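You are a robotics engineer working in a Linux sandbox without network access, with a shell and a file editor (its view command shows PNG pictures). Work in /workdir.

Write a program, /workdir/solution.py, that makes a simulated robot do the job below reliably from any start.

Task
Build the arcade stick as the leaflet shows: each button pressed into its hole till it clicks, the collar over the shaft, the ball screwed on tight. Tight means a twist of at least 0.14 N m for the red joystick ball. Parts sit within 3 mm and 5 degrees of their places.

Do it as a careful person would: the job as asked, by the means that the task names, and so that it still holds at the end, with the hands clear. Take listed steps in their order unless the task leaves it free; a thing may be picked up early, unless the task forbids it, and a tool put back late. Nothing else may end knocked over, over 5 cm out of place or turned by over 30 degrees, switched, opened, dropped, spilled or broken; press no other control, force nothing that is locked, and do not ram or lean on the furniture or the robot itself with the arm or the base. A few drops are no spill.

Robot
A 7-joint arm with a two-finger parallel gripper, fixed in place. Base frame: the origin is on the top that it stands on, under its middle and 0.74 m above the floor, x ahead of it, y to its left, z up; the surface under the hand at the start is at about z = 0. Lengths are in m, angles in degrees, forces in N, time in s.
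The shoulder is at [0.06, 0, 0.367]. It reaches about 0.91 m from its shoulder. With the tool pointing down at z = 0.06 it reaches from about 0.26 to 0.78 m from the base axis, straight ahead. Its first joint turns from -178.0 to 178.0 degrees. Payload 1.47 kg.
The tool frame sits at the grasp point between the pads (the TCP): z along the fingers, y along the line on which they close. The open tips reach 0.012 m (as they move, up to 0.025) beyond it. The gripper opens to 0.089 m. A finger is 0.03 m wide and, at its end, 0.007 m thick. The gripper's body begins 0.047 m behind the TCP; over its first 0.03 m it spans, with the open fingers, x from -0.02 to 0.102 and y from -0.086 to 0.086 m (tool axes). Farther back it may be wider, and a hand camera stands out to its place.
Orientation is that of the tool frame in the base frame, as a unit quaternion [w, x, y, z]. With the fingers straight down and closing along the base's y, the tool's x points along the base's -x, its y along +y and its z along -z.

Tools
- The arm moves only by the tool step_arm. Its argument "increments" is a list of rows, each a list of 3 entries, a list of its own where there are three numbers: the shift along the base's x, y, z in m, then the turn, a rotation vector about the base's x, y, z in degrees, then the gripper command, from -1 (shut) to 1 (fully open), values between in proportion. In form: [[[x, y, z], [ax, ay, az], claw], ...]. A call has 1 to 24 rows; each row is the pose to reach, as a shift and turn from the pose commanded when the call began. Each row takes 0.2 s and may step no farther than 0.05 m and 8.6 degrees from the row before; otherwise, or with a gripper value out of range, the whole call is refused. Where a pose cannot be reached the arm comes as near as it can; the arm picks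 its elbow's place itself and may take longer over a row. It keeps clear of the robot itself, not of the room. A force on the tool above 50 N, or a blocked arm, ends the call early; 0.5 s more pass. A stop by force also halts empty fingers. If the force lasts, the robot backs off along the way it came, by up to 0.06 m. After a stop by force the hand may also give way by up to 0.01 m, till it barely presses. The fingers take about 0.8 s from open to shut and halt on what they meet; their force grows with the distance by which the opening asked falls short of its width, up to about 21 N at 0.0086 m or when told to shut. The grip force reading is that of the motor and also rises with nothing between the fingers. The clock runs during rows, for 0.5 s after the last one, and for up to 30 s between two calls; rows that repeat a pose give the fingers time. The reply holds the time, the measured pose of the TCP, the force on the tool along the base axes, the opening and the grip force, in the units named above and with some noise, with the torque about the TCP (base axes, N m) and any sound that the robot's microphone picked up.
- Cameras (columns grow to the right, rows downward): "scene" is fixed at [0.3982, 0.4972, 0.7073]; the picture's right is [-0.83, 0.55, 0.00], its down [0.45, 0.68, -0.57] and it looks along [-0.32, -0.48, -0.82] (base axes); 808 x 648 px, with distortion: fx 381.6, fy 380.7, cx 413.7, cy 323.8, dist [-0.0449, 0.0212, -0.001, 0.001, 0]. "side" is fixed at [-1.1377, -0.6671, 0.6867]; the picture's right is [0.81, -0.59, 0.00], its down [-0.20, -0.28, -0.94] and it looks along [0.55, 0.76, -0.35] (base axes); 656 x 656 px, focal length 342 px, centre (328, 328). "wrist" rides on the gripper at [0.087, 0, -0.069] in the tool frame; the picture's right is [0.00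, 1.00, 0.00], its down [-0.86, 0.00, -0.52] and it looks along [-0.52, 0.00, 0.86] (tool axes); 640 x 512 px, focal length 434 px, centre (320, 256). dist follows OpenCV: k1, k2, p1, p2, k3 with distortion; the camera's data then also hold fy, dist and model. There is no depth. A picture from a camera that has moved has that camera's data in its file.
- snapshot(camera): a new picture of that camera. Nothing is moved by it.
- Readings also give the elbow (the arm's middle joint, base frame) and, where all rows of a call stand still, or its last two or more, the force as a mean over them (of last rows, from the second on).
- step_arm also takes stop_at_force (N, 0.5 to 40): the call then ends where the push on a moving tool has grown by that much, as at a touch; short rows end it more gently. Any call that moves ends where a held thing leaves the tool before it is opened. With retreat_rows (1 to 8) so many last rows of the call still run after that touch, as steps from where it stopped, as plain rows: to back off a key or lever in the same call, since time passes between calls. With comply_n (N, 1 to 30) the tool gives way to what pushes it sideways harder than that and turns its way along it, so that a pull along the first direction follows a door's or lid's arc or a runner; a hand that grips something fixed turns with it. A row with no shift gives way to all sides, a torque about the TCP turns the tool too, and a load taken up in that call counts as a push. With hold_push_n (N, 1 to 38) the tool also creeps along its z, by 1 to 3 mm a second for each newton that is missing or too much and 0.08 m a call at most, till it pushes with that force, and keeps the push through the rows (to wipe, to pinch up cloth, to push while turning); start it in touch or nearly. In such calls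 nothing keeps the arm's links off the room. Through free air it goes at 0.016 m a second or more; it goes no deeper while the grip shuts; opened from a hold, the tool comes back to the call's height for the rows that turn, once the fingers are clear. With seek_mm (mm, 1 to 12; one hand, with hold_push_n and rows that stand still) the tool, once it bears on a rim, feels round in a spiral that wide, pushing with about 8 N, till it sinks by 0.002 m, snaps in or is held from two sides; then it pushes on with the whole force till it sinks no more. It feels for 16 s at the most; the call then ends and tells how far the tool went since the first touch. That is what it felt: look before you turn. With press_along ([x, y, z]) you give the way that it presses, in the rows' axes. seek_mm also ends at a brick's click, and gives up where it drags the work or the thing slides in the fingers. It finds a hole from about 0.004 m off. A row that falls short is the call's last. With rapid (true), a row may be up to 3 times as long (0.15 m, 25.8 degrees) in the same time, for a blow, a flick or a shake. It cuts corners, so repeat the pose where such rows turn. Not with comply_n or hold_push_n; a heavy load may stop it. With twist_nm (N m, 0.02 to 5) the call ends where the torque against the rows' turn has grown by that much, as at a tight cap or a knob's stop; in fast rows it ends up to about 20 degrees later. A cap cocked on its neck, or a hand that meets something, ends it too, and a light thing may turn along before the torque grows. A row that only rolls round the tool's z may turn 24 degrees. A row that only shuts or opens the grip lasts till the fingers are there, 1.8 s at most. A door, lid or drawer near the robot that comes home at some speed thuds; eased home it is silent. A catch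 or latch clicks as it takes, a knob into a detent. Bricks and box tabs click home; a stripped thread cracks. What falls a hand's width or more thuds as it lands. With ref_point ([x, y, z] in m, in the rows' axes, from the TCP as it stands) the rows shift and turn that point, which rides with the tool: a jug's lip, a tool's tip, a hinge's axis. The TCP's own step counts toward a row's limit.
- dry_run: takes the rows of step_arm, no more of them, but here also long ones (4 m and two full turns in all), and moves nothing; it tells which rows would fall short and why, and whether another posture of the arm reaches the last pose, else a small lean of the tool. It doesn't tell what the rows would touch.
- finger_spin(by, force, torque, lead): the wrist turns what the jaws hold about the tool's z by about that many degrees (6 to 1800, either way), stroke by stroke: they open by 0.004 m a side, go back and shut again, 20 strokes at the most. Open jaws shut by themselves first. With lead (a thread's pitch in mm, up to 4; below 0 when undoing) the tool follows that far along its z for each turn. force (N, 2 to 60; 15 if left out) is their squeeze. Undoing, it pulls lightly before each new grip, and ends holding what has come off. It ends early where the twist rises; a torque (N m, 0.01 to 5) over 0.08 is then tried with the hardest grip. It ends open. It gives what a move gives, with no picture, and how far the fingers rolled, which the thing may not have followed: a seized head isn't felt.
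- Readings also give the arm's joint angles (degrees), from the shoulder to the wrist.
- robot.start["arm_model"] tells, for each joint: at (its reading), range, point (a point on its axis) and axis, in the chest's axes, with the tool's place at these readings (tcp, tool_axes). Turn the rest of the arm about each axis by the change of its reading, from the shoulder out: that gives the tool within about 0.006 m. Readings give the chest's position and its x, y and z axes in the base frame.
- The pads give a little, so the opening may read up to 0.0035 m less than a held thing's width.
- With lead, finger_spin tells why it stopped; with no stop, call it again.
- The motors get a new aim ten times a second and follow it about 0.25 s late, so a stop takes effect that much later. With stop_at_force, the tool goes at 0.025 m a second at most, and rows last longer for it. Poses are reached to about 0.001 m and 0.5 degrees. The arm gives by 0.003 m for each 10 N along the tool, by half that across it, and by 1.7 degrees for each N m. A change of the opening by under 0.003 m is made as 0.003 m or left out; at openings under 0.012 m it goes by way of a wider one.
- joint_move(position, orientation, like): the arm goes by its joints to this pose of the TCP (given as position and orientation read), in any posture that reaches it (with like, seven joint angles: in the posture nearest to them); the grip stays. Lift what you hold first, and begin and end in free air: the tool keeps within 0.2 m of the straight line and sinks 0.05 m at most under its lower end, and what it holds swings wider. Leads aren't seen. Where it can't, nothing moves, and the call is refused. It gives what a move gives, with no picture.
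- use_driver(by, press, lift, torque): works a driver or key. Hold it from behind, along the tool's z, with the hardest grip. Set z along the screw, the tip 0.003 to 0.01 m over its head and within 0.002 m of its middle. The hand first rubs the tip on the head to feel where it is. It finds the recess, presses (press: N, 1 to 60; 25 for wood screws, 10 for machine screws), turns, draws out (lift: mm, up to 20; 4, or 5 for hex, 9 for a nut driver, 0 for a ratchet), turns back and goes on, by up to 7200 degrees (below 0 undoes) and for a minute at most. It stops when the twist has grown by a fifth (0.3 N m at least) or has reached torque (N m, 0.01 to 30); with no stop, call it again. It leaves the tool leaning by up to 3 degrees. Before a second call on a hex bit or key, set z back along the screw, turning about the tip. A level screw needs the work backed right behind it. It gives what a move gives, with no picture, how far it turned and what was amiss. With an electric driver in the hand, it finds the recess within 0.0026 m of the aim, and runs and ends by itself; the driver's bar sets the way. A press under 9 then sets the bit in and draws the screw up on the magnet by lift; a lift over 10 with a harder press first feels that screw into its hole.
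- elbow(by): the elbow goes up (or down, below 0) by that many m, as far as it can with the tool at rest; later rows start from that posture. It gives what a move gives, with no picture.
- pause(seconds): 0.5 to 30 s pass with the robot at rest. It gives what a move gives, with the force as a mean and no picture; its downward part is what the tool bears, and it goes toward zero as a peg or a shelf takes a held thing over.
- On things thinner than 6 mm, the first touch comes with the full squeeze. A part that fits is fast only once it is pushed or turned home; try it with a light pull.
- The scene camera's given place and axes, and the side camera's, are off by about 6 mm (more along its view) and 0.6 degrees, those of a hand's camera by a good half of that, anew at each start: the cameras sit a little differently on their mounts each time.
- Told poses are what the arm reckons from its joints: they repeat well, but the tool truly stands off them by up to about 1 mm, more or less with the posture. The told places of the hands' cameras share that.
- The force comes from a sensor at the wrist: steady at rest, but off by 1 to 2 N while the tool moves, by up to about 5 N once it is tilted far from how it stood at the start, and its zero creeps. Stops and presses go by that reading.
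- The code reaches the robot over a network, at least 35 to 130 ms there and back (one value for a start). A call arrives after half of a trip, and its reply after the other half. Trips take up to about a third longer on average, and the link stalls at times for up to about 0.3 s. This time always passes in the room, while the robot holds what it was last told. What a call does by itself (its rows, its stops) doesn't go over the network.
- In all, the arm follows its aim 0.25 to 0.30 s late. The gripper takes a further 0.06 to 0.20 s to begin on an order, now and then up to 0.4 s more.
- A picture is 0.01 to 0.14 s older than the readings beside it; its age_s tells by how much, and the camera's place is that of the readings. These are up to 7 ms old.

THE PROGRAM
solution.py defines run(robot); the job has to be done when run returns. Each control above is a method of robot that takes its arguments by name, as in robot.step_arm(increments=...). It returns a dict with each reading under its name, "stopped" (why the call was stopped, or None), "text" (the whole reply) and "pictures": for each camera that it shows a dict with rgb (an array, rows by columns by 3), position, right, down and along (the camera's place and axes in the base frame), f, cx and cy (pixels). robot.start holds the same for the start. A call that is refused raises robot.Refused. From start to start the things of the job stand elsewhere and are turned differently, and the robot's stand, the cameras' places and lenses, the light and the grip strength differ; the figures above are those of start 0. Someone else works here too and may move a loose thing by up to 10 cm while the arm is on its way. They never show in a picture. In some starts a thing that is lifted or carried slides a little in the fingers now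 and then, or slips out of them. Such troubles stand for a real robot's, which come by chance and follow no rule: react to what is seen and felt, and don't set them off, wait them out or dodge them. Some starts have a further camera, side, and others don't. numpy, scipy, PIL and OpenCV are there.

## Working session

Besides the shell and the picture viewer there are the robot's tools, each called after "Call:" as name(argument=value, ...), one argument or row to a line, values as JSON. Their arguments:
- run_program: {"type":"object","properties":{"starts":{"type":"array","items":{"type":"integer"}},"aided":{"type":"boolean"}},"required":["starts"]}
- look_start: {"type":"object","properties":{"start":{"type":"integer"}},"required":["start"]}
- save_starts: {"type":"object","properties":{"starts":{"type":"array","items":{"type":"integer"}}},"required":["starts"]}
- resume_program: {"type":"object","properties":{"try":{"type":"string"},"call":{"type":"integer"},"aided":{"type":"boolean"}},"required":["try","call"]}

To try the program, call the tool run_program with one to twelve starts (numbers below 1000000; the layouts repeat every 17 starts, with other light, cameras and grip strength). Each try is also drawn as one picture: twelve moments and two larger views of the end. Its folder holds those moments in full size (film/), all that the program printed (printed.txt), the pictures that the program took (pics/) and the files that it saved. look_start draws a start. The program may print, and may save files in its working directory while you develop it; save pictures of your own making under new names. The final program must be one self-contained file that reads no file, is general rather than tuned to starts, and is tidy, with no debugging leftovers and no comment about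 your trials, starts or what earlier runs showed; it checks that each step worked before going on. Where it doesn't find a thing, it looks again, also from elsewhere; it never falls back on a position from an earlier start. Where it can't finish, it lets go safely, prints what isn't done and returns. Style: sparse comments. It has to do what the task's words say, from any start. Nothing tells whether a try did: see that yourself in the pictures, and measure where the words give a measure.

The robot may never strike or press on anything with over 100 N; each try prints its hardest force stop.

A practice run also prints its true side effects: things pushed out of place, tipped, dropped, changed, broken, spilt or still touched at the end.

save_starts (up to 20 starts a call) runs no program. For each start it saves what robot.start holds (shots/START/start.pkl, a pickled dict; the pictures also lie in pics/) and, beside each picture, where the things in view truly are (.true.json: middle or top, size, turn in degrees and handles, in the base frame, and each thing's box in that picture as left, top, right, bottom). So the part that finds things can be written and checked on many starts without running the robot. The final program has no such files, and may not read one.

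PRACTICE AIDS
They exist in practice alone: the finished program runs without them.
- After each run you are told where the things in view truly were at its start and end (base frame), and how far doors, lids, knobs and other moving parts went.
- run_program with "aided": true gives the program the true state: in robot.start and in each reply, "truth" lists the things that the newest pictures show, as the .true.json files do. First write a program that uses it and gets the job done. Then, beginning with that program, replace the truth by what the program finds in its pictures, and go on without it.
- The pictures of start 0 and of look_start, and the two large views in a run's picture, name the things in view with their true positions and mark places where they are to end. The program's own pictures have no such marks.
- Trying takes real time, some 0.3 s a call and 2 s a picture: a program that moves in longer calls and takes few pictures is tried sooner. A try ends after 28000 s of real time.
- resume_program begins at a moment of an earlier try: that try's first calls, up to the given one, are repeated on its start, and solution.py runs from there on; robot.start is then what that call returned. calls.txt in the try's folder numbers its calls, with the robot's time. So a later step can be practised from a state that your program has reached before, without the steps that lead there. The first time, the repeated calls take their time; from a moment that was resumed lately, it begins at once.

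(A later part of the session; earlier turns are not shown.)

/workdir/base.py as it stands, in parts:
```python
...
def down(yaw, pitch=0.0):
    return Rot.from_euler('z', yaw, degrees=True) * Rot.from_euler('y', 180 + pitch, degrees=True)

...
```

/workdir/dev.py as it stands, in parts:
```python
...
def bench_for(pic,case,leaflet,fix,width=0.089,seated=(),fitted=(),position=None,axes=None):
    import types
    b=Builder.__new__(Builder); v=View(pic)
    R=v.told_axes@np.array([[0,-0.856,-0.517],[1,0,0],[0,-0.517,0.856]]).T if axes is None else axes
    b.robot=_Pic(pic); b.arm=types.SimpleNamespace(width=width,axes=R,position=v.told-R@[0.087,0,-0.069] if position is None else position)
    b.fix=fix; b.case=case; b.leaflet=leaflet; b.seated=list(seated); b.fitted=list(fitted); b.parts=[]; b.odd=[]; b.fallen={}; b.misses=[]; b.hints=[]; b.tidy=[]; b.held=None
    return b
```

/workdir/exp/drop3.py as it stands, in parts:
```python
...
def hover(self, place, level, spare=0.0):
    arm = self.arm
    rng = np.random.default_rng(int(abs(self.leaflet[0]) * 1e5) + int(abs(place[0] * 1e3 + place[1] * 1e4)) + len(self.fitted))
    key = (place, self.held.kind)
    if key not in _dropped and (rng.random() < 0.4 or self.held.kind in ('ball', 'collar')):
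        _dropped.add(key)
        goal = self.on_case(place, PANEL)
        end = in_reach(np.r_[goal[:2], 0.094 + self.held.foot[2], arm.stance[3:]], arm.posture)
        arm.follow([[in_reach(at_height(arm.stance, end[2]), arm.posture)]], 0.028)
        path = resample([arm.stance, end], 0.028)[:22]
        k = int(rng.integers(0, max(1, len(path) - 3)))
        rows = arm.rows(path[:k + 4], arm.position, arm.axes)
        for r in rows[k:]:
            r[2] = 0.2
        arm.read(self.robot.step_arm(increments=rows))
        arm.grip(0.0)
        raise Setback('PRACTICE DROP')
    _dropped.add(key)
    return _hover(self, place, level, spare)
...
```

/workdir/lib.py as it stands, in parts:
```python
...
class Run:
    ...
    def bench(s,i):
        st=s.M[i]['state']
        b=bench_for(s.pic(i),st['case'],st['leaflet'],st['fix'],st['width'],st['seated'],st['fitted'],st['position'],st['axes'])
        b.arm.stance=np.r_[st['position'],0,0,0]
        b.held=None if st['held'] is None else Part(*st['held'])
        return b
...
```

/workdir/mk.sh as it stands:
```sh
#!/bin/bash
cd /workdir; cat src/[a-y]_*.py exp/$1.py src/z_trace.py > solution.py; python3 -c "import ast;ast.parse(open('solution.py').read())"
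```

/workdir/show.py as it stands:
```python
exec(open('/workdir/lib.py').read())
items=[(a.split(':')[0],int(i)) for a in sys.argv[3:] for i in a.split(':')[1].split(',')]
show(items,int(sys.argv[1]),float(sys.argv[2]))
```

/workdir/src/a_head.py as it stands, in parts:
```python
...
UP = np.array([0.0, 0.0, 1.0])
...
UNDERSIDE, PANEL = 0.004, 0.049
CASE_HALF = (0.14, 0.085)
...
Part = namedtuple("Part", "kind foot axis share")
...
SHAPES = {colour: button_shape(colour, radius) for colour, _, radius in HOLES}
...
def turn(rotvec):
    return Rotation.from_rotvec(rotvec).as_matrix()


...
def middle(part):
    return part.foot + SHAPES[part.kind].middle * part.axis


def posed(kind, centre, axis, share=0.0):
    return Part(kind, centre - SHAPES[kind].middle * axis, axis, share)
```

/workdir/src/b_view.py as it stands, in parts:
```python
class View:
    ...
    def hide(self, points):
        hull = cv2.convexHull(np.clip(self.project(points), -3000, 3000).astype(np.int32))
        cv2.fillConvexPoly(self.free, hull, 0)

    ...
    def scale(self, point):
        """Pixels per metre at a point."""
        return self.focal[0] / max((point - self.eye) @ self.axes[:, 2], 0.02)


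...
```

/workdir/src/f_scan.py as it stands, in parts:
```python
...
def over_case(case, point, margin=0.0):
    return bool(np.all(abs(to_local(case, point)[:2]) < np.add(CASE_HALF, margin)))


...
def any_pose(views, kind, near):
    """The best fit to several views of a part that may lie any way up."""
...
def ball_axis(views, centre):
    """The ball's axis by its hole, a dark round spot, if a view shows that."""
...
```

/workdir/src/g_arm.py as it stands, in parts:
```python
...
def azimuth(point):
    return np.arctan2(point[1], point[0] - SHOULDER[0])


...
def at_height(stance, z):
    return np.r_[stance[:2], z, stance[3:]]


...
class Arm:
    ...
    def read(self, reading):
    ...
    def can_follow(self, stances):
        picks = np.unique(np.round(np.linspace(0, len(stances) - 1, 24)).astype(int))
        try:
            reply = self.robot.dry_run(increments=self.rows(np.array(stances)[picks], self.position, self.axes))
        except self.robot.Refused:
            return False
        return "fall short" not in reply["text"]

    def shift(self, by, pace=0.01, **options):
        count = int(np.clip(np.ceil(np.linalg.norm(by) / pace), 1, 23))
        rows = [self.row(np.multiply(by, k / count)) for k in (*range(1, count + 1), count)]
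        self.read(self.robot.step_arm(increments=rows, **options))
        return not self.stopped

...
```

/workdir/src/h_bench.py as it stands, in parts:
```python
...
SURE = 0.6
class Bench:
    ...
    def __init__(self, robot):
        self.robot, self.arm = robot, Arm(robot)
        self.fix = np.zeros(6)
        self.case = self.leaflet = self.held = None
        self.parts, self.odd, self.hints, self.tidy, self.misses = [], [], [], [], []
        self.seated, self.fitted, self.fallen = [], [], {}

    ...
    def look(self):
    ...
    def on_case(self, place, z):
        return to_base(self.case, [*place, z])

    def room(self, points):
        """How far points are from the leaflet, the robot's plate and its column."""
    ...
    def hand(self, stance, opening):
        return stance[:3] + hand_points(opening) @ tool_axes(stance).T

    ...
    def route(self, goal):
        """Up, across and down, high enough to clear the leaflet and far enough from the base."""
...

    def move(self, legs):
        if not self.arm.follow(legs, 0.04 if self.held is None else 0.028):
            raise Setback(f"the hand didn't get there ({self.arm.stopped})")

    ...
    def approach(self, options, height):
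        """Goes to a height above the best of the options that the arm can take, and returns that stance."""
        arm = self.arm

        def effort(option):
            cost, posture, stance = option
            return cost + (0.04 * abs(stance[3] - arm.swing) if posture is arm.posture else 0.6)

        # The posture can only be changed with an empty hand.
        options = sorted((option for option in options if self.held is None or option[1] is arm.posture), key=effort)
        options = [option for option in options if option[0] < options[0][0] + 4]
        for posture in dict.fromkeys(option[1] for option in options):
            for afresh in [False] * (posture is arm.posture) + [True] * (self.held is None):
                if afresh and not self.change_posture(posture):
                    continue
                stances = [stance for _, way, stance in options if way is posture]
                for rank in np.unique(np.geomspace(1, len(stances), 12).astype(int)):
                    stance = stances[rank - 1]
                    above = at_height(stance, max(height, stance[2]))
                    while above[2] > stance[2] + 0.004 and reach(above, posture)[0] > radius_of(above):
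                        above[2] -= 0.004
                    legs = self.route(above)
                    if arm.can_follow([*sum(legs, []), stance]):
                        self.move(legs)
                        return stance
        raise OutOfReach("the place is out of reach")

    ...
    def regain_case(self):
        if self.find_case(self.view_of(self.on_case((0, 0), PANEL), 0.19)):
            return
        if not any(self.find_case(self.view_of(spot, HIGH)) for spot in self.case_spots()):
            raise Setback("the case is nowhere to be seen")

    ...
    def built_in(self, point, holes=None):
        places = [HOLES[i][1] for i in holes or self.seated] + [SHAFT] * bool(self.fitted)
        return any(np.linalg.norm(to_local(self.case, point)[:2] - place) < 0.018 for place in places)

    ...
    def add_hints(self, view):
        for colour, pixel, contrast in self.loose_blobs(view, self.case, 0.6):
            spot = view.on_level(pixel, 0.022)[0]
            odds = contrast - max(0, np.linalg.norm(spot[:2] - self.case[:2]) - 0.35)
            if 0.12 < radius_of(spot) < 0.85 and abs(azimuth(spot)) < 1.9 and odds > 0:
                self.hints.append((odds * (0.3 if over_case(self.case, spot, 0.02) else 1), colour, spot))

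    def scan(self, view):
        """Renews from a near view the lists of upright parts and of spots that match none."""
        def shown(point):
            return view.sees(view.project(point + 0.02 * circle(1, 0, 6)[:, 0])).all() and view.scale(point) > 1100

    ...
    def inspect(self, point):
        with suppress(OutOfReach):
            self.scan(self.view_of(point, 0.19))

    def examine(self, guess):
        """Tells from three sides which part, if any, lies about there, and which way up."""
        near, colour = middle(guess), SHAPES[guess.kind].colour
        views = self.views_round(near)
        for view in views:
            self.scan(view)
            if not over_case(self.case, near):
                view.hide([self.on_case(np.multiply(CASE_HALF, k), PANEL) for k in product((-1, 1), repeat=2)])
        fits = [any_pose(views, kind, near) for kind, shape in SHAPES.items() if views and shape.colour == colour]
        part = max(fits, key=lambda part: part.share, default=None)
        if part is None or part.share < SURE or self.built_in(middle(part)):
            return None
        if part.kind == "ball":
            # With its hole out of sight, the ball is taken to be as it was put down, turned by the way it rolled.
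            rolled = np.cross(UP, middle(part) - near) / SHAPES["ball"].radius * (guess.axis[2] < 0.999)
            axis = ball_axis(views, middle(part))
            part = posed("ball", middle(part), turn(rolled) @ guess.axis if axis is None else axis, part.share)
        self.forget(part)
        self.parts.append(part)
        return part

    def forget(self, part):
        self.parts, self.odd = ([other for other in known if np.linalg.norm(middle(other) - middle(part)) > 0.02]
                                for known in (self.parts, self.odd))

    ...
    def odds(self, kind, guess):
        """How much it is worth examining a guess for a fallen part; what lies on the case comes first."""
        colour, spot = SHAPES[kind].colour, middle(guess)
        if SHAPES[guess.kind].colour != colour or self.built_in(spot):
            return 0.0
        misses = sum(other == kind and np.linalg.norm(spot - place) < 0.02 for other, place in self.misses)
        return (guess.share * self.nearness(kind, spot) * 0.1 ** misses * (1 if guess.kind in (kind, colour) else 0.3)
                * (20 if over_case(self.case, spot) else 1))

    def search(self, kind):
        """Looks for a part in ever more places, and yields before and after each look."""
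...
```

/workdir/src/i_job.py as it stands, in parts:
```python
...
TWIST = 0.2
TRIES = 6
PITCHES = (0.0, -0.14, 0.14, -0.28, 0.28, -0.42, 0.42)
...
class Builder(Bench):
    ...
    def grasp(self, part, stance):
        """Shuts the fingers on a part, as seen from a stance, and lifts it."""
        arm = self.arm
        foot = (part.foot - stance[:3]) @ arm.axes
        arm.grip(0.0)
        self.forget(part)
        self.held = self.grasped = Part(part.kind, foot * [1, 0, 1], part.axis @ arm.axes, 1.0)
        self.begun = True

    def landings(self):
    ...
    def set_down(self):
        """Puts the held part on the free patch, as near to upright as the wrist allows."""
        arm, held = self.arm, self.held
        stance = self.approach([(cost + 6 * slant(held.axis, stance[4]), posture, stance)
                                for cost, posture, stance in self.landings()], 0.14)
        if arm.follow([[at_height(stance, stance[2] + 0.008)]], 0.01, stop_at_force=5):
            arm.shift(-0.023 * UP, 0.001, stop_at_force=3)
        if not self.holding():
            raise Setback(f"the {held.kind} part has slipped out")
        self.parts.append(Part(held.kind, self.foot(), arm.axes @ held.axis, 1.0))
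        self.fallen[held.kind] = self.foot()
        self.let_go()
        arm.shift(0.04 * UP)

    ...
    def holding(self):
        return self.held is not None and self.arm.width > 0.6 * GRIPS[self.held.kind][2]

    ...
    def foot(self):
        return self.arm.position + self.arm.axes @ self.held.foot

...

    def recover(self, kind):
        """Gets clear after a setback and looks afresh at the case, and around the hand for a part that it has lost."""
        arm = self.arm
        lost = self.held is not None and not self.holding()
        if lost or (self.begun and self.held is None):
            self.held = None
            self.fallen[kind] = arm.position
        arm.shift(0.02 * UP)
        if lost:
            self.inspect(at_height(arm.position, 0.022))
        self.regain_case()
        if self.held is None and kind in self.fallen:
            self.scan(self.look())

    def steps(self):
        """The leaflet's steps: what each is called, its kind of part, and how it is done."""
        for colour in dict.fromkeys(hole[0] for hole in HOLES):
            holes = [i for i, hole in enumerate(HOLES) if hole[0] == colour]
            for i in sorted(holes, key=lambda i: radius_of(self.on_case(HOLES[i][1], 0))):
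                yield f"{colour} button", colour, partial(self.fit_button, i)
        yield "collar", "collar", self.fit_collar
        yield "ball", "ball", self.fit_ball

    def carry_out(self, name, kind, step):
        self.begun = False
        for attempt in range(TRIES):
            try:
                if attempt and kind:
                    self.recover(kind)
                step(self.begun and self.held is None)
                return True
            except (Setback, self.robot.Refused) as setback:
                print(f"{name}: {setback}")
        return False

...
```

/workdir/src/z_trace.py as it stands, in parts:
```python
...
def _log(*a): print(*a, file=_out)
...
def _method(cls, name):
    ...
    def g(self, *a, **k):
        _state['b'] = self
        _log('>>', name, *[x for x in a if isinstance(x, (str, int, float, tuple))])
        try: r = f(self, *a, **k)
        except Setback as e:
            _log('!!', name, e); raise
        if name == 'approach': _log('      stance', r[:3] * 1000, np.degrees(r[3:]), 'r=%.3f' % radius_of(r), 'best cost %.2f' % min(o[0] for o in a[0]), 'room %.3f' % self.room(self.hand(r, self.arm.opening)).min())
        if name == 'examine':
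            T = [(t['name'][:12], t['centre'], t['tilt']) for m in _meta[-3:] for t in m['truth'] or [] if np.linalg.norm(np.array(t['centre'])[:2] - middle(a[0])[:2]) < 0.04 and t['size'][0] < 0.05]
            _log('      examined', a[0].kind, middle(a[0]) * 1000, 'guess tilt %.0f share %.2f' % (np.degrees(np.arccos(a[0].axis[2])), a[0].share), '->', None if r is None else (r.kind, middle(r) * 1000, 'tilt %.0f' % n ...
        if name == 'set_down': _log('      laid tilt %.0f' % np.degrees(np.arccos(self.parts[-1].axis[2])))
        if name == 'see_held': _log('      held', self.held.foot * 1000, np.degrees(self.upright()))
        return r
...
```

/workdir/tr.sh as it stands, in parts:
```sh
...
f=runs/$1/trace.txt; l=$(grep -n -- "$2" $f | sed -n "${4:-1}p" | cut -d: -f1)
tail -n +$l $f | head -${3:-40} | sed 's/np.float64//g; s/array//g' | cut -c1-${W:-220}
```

```bash
cd /workdir && f=runs/016_start10/trace.txt; n=$(grep -n "passed its limit" $f | head -1 | cut -d: -f1); sed -n "$((n-14)),$((n+8))p" $f | grep -v "fit_part" | sed 's/np.float64//g; s/array//g' | cut -c1-220; for s in 10 16 2 12 3; do echo == $s;  grep -E "examined (ball|red)|laid|!! start_thread" runs/016_start$s/trace.txt | sed 's/np.float64//g; s/array//g; s/red joystick//g' | awk '/-> \(.ball/||/start_thread/{p=1} p' | cut -c1-190 | tail -20; done
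```

```text
      held [ 0.3 -0.6 39.7] [ 0.  -0.1]
      fit_case (1, ([ 338.8, -147.2]), (223.3), None, 0.99)
268 step_ 2  t=406.6 [ 300.4 -189.1   92.2] F [-0.5  0.2 -0.2] Tz 0.0 w=33.3 J [28, 11, -58, 160, 35, 16, -74]  
>> lower_onto 0.049 0.005 0.0025
269 step_ 4 {'stop_at_force': 12} t=408.1 [ 299.8 -188.9   83.7] F [-1.4 -0.5 -0.2] Tz 0.0 w=33.3 J [22, 13, -51, 159, 41, 15, -79]  
270 step_ 1  t=409.3 [ 300.3 -188.9   83.7] F [-0.5  0.  -0.2] Tz 0.0 w=43.2 J [22, 13, -51, 159, 41, 15, -79]  
271 snap wrist #71
>> seen_at red (0.056, 0.004)
      fit_case (1, ([ 338.6, -147.2]), (223.33), None, 0.94)
>> press (0.056, 0.004) 0.059055520099742645
272 step_ 2  t=410.7 [ 300.5 -188.8   89.2] F [-0.2  0.2 -0.3] Tz 0.0 w=43.2 J [25, 11, -55, 159, 37, 16, -77]  
273 step_ 1  t=412.5 [ 300.6 -188.8   89.2] F [-0.3 -0.1 -0.3] Tz -0.01 w=0.0 J [25, 12, -55, 159, 37, 16, -77]  
274 step_ 11 {'stop_at_force': 32} t=414.6 [ 300.7 -189.7   81.9] F [-0.6  0.5  1.1] Tz -0.01 w=0.0 J [20, 14, -49, 158, 42, 16, -80] stopped in row 8: the force on the tool passed its limit at 50 N (the readings are fro
275 step_ 4  t=416.1 [ 300.6 -189.7   99.2] F [-0.2  0.1  0. ] Tz 0.0 w=0.0 J [33, 8, -64, 160, 28, 17, -70]  
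>> pick blue
>> find blue
>> approach 0.12
276 step_ 13  t=419.8 [327.1 -38.5 230.6] F [-0.4  0.3 -0.5] Tz -0.02 w=49.9 J [126, 46, -133, 161, 37, 59, -119]  
277 joint 0  t=424.7 [327.  -38.3 229.8] F [-0.1  0.5 -0.4] Tz -0.01 w=49.9 J [86, 9, -101, 136, -167, -46, 75]  
279 step_ 12  t=427.8 [568.3 108.7 119.9] F [-0.2 -0.1  0. ] Tz -0.01 w=49.9 J [29, 58, -34, 71, -146, -60, 8]  
      stance [568.6 109.2  43.6] [150.   0.   0.] r=0.520 best cost 0.15 room 0.122
== 10
!! start_thread PRACTICE DROP
      examined ball [284.7  37.   13.6] guess tilt 0 share 0.97 -> ('ball', ([288.4,  37.2,  16.9]), 'tilt 0', 0.71) [('', [0.288, 0.037, 0.017], 55), ('', [0.288, 0.037, 0.017], 55)]
      laid tilt 120
!! start_thread the thread didn't take
      examined ball [ 375.5 -178.1   63.5] guess tilt 0 share 1.00 -> ('ball', ([ 374.3, -178.1,   65.7]), 'tilt 0', 0.88) [('', [0.374, -0.178, 0.066], 0), ('', [0.374, -0.178, 0.066], 0)]
== 16
      examined ball [704.7 170.7  17.3] guess tilt 0 share 1.00 -> ('ball', ([702.8, 174.2,  21.1]), 'tilt 0', 0.74) [('', [0.704, 0.174, 0.022], 0), ('', [0.704, 0.174, 0.022], 0)]
      examined red [517.4 133.2  65.2] guess tilt 0 share 0.71 -> ('red', ([518.2, 133.6,  66.3]), 'tilt 0', 0.96) [('large red sn', [0.52, 0.134, 0.064], 0), ('large red sn', [0.52, 0.134, 
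      laid tilt 5
      laid tilt 29
!! start_thread PRACTICE DROP
      examined ball [563.  118.   13.1] guess tilt 0 share 0.92 -> ('ball', ([562.6, 118.1,  16.5]), 'tilt 0', 0.8) [('', [0.565, 0.119, 0.017], 73), ('', [0.565, 0.119, 0.017], 73)]
      laid tilt 112
!! start_thread the thread didn't take
      examined ball [470.1 -18.5  66.1] guess tilt 0 share 1.00 -> ('ball', ([470.1, -18.7,  67. ]), 'tilt 0', 0.99) [('', [0.471, -0.018, 0.066], 33), ('', [0.471, -0.018, 0.066], 33)]
      laid tilt 120
!! start_thread the thread didn't take
      examined ball [466.7 -18.   66.7] guess tilt 0 share 1.00 -> ('ball', ([466.2, -18.3,  67.1]), 'tilt 0', 0.99) [('', [0.467, -0.018, 0.066], 33), ('', [0.467, -0.018, 0.066], 33)]
      laid tilt 120
!! start_thread the thread didn't take
      examined ball [469.2 -19.9  66.5] guess tilt 0 share 1.00 -> ('ball', ([468.6, -20. ,  66.8]), 'tilt 0', 0.96) [('', [0.47, -0.019, 0.066], 73), ('', [0.47, -0.019, 0.066], 73)]
      laid tilt 120
!! start_thread the thread didn't take
      examined ball [469.7 -21.3  66.6] guess tilt 0 share 1.00 -> ('ball', ([469.4, -21.4,  66.8]), 'tilt 0', 0.98) [('', [0.471, -0.021, 0.066], 55), ('', [0.471, -0.021, 0.066], 55)]
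      laid tilt 120
!! start_thread the thread didn't take
== 2
!! start_thread PRACTICE DROP
      examined ball [363.4 232.6  17. ] guess tilt 0 share 1.00 -> ('ball', ([361.8, 231. ,  21.5]), 'tilt 0', 0.93) [('', [0.361, 0.23, 0.022], 2), ('', [0.361, 0.23, 0.022], 2)]
== 12
!! start_thread PRACTICE DROP
      examined ball [515.8  11.2  16.4] guess tilt 0 share 1.00 -> ('ball', ([511. ,   9.7,  21.3]), 'tilt 0', 0.81) [('', [0.512, 0.01, 0.022], 0), ('', [0.512, 0.01, 0.022], 0)]
== 3
!! start_thread PRACTICE DROP
      examined ball [434.9 308.9  14.2] guess tilt 0 share 1.00 -> ('ball', ([433. , 309.4,  16.5]), 'tilt 128', 0.74) [('', [0.433, 0.309, 0.016], 124), ('', [0.433, 0.309, 0.016], 124)]
      laid tilt 70
      examined ball [336.1 216.   65.6] guess tilt 70 share 1.00 -> ('ball', ([339. , 218.8,  66.9]), 'tilt 62', 1.0) [('', [0.339, 0.218, 0.066], 55), ('', [0.339, 0.218, 0.066], 55)]
      laid tilt 20
      examined ball [344.3 219.7  66.8] guess tilt 20 share 1.00 -> ('ball', ([337.2, 212.9,  66.6]), 'tilt 14', 1.0) [('', [0.337, 0.213, 0.066], 0), ('', [0.337, 0.213, 0.066], 0)]
```

```bash
cd /workdir && f=runs/016_start5/trace.txt; n=$(grep -n "nowhere" $f | head -1 | cut -d: -f1); sed -n "1,${n}p" $f | grep -E "examined|snap|DROP" | sed 's/np.float64//g; s/array//g' | tail -42 | cut -c1-200 | tr '\n' ';' | sed 's/ snap wrist//g'; echo; cat > t_g.py <<'EOF'
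exec(open('lib.py').read())
R=Run('016_start5')
for i in (134,135,136,138,139):
    b=R.bench(i); b.fallen={'green':np.zeros(3)}; v=b.look(); b.scan(v)
    print(i,[(p.kind,np.round(p.foot*1000),round(p.share,2)) for p in b.parts],[(p.kind,np.round(p.foot*1000),round(float(p.share),2)) for p in b.odd if p.kind=='green'])
EOF
python3 t_g.py | sed 's/array//g'; python3 show.py 3 0.8 016_start5:134,135,136,137,139
```

```text
280 #66;283 step_ 12 {'stop_at_force': 32} t=451.4 [ 226.5 -193.4   82.3] F [-3.2  0.6 24.5] Tz 0.01 w=0.0 J [-19, 22, -40, 145, -138, -22, -68]  ['heard: snap'];287 #67;290 #68;!! hover PRACTICE DROP;300 #69;303 #70;304 #71;307 #72;310 #73;313 #74;317 #75;      examined blue [437.9 -14.2  22.6] guess tilt 0 share 1.00 -> ('blue', ([438.7, -15. ,  22.6]), 'tilt 1', 0.88) [('large blue s', [0.438, -0.015, 0.02], 0), ('large blue s', [0.438, -0.015, 0.02];320 #76;323 #77;328 #78;330 #79;334 #80;337 step_ 11 {'stop_at_force': 32} t=524.2 [ 163.8 -197.7   82.4] F [-0.1 -0.5  1.5] Tz -0.02 w=0.0 J [-20, 21, -55, 154, -126, -22, -3] stopped in row 11: the force on the tool changed by as much as ;341 #81;344 #82;348 #83;      examined blue [519.5 140.9  19. ] guess tilt 0 share 0.35 -> None [('large blue s', [0.524, 0.154, 0.021], 73), ('large blue s', [0.524, 0.154, 0.021], 73)];351 #84;354 #85;357 #86;      examined blue [518.3 146.8  19. ] guess tilt 0 share 0.99 -> None [('large blue s', [0.524, 0.154, 0.021], 73), ('large blue s', [0.524, 0.154, 0.021], 73)];358 snap scene #87;361 #88;364 #89;367 #90;368 snap scene #91;371 #92;374 #93;377 #94;380 #95;384 #96;387 #97;390 #98;393 #99;396 #100;399 #101;
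134 [('green', ([ 122., -389.,    5.]), 1.0)] []
135 [('green', ([ 121., -388.,    5.]), 1.0)] []
136 [('green', ([ 122., -388.,    6.]), 1.0)] []
138 [] []
139 [] []
```

View /workdir/v/m.jpg

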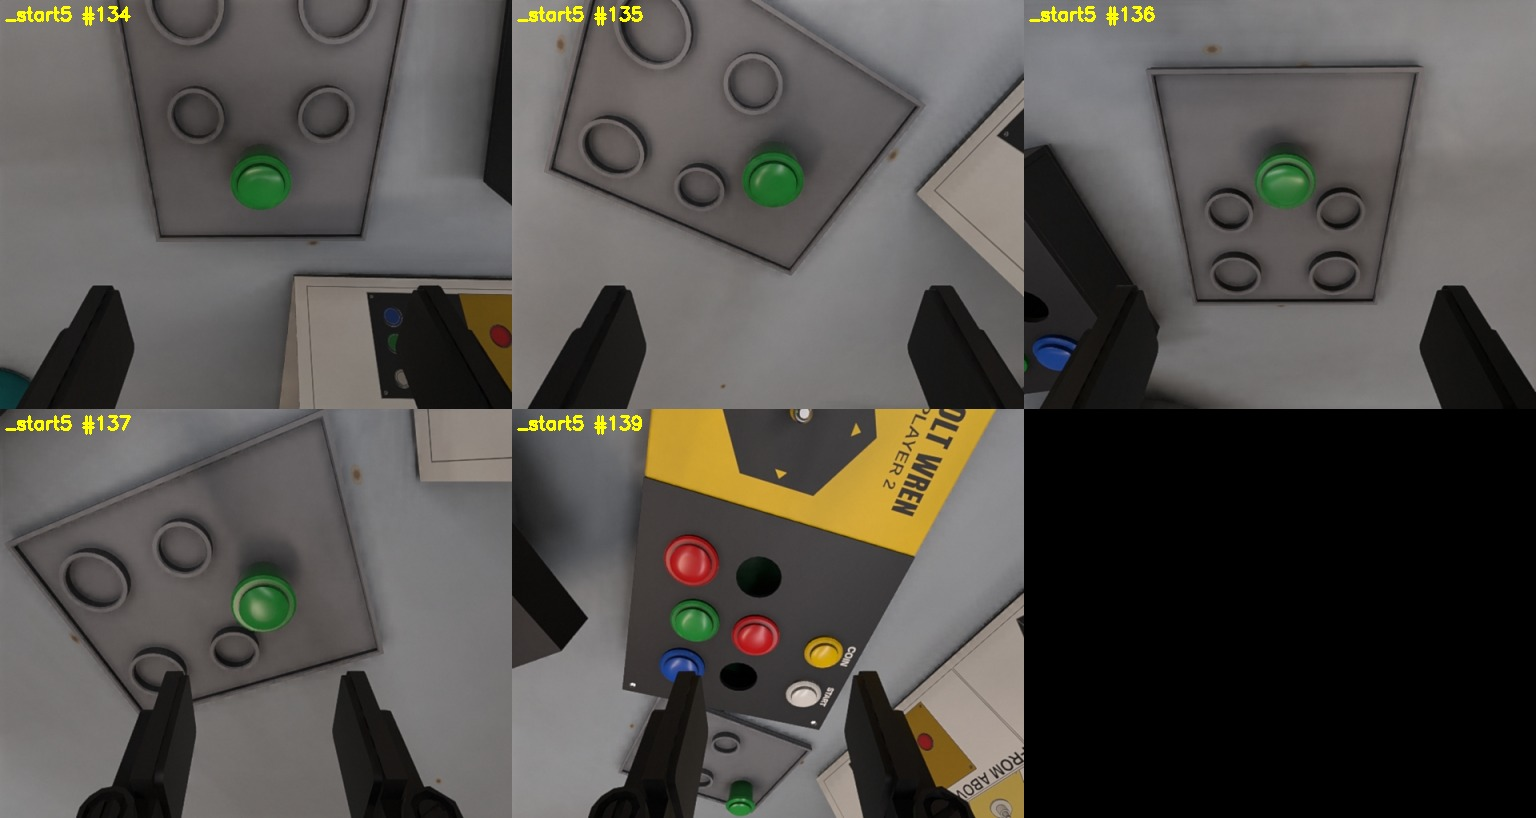

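```bash
cd /workdir && cat runs/01[126]_*/trace.txt | grep -o "best cost [0-9.]* room [-0-9.]*" | sort -k5 -n | head -24 | tr '\n' ';'; echo; cat runs/01[12]_*/trace.txt | grep -o "best cost [0-9.]* room [-0-9.]*" | sort -k3 -nr | head -8 | tr '\n' ';'; grep -c "room -" runs/01[1256]_*/trace.txt | grep -v ":0"; python3 show.py 3 0.8 016_start5:84,85,86
```

```text
best cost 1.25 room 0.004;best cost 29.39 room 0.004;best cost 12.73 room 0.015;best cost 1.43 room 0.016;best cost 0.92 room 0.017;best cost 0.97 room 0.018;best cost 6.27 room 0.019;best cost 0.39 room 0.022;best cost 0.29 room 0.023;best cost 0.50 room 0.023;best cost 0.29 room 0.024;best cost 0.42 room 0.024;best cost 0.18 room 0.025;best cost 0.37 room 0.026;best cost 0.09 room 0.027;best cost 0.48 room 0.027;best cost 0.16 room 0.028;best cost 0.21 room 0.028;best cost 0.05 room 0.029;best cost 0.09 room 0.029;best cost 0.12 room 0.029;best cost 0.25 room 0.029;best cost 0.16 room 0.030;best cost 0.27 room 0.030;
best cost 2.06 room 0.166;best cost 1.54 room 0.151;best cost 1.43 room 0.016;best cost 1.42 room 0.162;best cost 1.39 room 0.167;best cost 1.31 room 0.136;best cost 1.30 room 0.120;best cost 1.25 room 0.004;
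```

View /workdir/v/m.jpg

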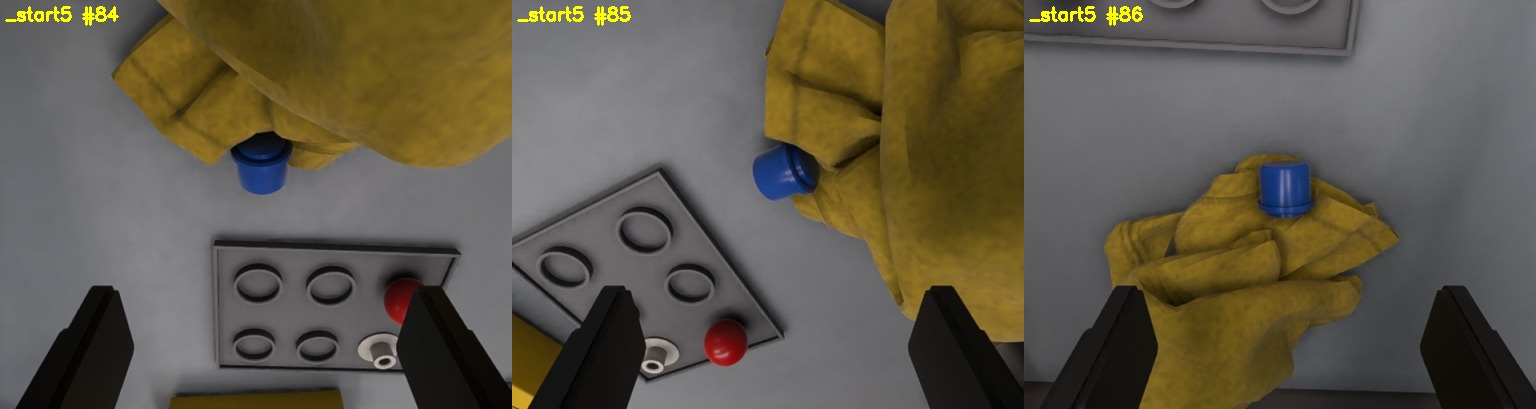

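```bash
cd /workdir && cat > t_ex.py <<'EOF'
exec(open('lib.py').read())
import re
for name,limit in (('016_start5',2),('015_start12',12),('015_start7',2)):
    R=Run(name); snaps=[]; n=0
    for l in open(R.dir+'/trace.txt'):
        if l.startswith('>> examine'): snaps=[]
        m=re.search(r'snap wrist #(\d+)',l)
        if m: snaps.append(int(m[1]))
        m=re.match(r'\s+examined (\w+) \[(.*?)\].*-> None',l)
        if m and snaps and n<limit:
            n+=1; near=np.array(m[2].split(),float)/1000; b=R.bench(snaps[0]); views=[R.bench(i).look() for i in snaps]
            if not over_case(b.case,near):
                for v in views: v.hide([b.on_case(np.multiply(CASE_HALF, k), PANEL) for k in product((-1, 1), repeat=2)])
            p=any_pose(views,m[1],near); print(name,snaps,near*1000,middle(p)*1000,'tilt %.0f share %.2f'%(np.degrees(np.arccos(p.axis[2])),p.share),flush=True)
EOF
python3 t_ex.py
```

```text
016_start5 [81, 82, 83] [519.5 140.9  19. ] [526.2  155.36  21.94] tilt 72 share 0.65
016_start5 [84, 85, 86] [518.3 146.8  19. ] [526.15 155.54  21.75] tilt 73 share 0.56
015_start12 [17, 18, 19] [613.4 220.   19. ] [601.72 218.7   23.85] tilt 8 share 0.33
015_start12 [21, 22, 23] [134.7 285.7  19. ] [134.55 299.34  29.42] tilt 150 share 0.33
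015_start12 [24, 25, 26] [ 60.7 464.5  19. ] [ 49.71 482.61  22.16] tilt 82 share 0.39
015_start12 [27, 28, 29] [ 61.8 403.7  19. ] [ 81.31 374.54  14.62] tilt 91 share 0.38
015_start12 [30, 31, 32] [112.7 568.5  19. ] [133.59 576.21  22.95] tilt 83 share 0.25
015_start12 [33, 34, 35] [132.  499.2  19. ] [148.45 497.28  27.81] tilt 88 share 0.38
015_start12 [36, 37, 38] [110.3 410.1  19. ] [131.79 391.77  17.75] tilt 93 share 0.43
015_start12 [66, 67, 68] [ 377.  -205.9   63. ] [ 359.91 -195.17   56.85] tilt 144 share 0.29
015_start12 [69, 70, 71] [ 445.6 -123.3   63. ] [ 458.62 -104.81   51.18] tilt 34 share 0.51
015_start12 [72, 73, 74] [458.  -14.5  63. ] [465.85   8.46  56.76] tilt 176 share 0.28
015_start12 [75, 76, 77] [416.3 -55.2  63. ] [390.29 -77.1   60.25] tilt 90 share 0.23
015_start12 [78, 79, 80] [448.4  -2.3  63. ] [465.48  19.32  61.36] tilt 110 share 0.24
015_start7 [63, 64, 65] [123.9 129.3  19. ] [113.63 128.37  23.2 ] tilt 136 share 0.18
015_start7 [75, 76, 77] [123.1 125.5  19. ] [133.11 131.1   18.65] tilt 51 share 0.15
```

```bash
cd /workdir && python3 - <<'EOF'
p='src/h_bench.py'; s=open(p).read()
def rep(a,b):
    global s
    assert s.count(a)==1,(s.count(a),a)
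    s=s.replace(a,b)
rep("self.case = self.leaflet = self.held = None","self.case = self.leaflet = self.held = self.laid = None")
rep("""                    legs = self.route(above)
                    if arm.can_follow([*sum(legs, []), stance]):
""","""                    legs = self.route(above)
                    path = [*sum(legs, []), stance]
                    if self.is_clear(path) and arm.can_follow(path):
""")
rep("""    def move(self, legs):
""","""    def is_clear(self, path):
        \"\"\"Whether the hand stays off the leaflet and the robot, or at least gets no deeper in.\"\"\"
        gaps = [self.room(self.hand(stance, self.arm.opening)).min() for stance in (self.arm.stance, *path)]
        return gaps[-1] > 0.002 and min(gaps) > min(gaps[0], 0) - 0.003

    def move(self, legs):
""")
rep("abs(azimuth(spot)) < 1.9 and odds > 0:","abs(azimuth(spot)) < 1.9 and odds > 0 and self.room(spot) > 0:")
rep(".all() and view.scale(point) > 1100",".all() and view.scale(point) > 1400")
rep("part.share < SURE or self.built_in","part.share < 0.53 or self.built_in")
i=s.index("""            # With its hole out of sight"""); j=s.index("        self.forget(part)\n        self.parts.append(part)")
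s=s[:i]+'''            centre, axis = middle(part), ball_axis(views, middle(part))
            if axis is None and self.laid and np.linalg.norm(centre - middle(self.laid)) < 0.04:
                # With its hole out of sight, the ball lies as it was put down, turned by the way it has rolled.
                axis = turn(np.cross(UP, centre - middle(self.laid)) / SHAPES["ball"].radius) @ self.laid.axis
            part = posed("ball", centre, UP if axis is None else axis, part.share)
'''+s[j:]
rep("""            if not self.built_in(middle(part))""","""XXX""") if False else None
rep("""        if SHAPES[guess.kind].colour != colour or self.built_in(spot):""","""        if SHAPES[guess.kind].colour != colour or self.built_in(spot) or self.room(spot) < 0:""")
open(p,'w').write(s)

p='src/i_job.py'; s=open(p).read()
rep("TRIES = 6","TRIES = 8")
rep("        self.begun = True\n","        self.begun, self.laid = True, None\n")
rep("""        self.parts.append(Part(held.kind, self.foot(), arm.axes @ held.axis, 1.0))
        self.fallen[held.kind] = self.foot()
""","""        self.laid = Part(held.kind, self.foot(), arm.axes @ held.axis, 1.0)
        self.parts.append(self.laid)
        self.fallen[held.kind] = self.laid.foot
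""")
rep("""                self.forget(part)
                self.scan(view)
                self.hints.append((1, SHAPES[kind].colour, middle(part)))
""","""                self.forget(part)
""")
i=s.index("    def recover"); j=s.index("    def steps")
s=s[:i]+'''    def recover(self, kind, afresh):
        """Gets clear after a setback and takes a new look; to begin afresh, a held part is put down."""
        arm = self.arm
        arm.shift(0.02 * UP)
        if not self.holding():
            if self.begun:
                self.held, self.fallen[kind] = None, arm.position
            self.inspect(at_height(arm.position, 0.022))
        self.regain_case()
        if self.held is None:
            self.scan(self.look())
        elif afresh:
            self.set_down()

'''+s[j:]
rep("self.recover(kind)","self.recover(kind, attempt % 3 == 0)")
open(p,'w').write(s)
p='src/z_trace.py'; s=open(p).read()
rep("self.parts[-1].axis[2]","self.laid.axis[2]")
rep("_log('>>', name, *[x for x in a if isinstance(x, (str, int, float, tuple))])","_log('>>', name, *[x for x in a if isinstance(x, (str, int, float, tuple)) and not isinstance(x, Part)])")
open(p,'w').write(s)
EOF
sed -i 's/b.held=None$/b.held=b.laid=None/' dev.py; grep -n "laid" dev.py src/*.py | head -20; cat > t_clear.py <<'EOF'
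exec(open('lib.py').read())
import re
for name in sys.argv[1:]:
    R=Run(name); b=R.bench(len(R.M)-1); worst=9
    P=[np.array(m[1].split(),float)/1000 for m in re.finditer(r't=[\d.]+ \[(.*?)\]',open(R.dir+'/trace.txt').read())]
    print(name,'%.3f'%min(b.room(p) for p in P),end='; ')
EOF
python3 t_clear.py $(ls runs | grep -E "^01[126]_")
```

```text
dev.py:34:    b.fix=fix; b.case=case; b.leaflet=leaflet; b.seated=list(seated); b.fitted=list(fitted); b.parts=[]; b.odd=[]; b.fallen={}; b.misses=[]; b.hints=[]; b.tidy=[]; b.held=b.laid=None
src/c_case.py:22:    """The picture laid flat on the level z: its colours, which cells are seen, and their places."""
src/h_bench.py:14:        self.case = self.leaflet = self.held = self.laid = None
src/h_bench.py:286:            if axis is None and self.laid and np.linalg.norm(centre - middle(self.laid)) < 0.04:
src/h_bench.py:288:                axis = turn(np.cross(UP, centre - middle(self.laid)) / SHAPES["ball"].radius) @ self.laid.axis
src/i_job.py:34:        self.begun, self.laid = True, None
src/i_job.py:76:        self.laid = Part(held.kind, self.foot(), arm.axes @ held.axis, 1.0)
src/i_job.py:77:        self.parts.append(self.laid)
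src/i_job.py:78:        self.fallen[held.kind] = self.laid.foot
src/z_trace.py:56:        if name == 'set_down': _log('      laid tilt %.0f' % np.degrees(np.arccos(self.laid.axis[2])))
011_start1 0.085; 011_start10 0.096; 011_start11 0.092; 011_start3 0.097; 011_start4 0.126; 011_start5 0.071; 011_start6 0.072; 011_start7 0.077; 011_start8 0.113; 011_start9 0.089; 012_start0 0.025; 012_start12 0.080; 012_start13 0.076; 012_start14 0.094; 012_start15 0.015; 012_start16 0.059; 012_start2 0.061; 012_start3 0.095; 012_start4 0.076; 012_start5 0.051; 012_start8 0.065; 016_start10 0.089; 016_start12 0.084; 016_start16 0.059; 016_start2 0.047; 016_start3 0.039; 016_start5 0.023; 
```

```bash
cd /workdir && sed -i 's/rng.random() < 0.4/rng.random() < 0.25/' exp/drop3.py && ./mk.sh drop3
```

```text
(no output)
```

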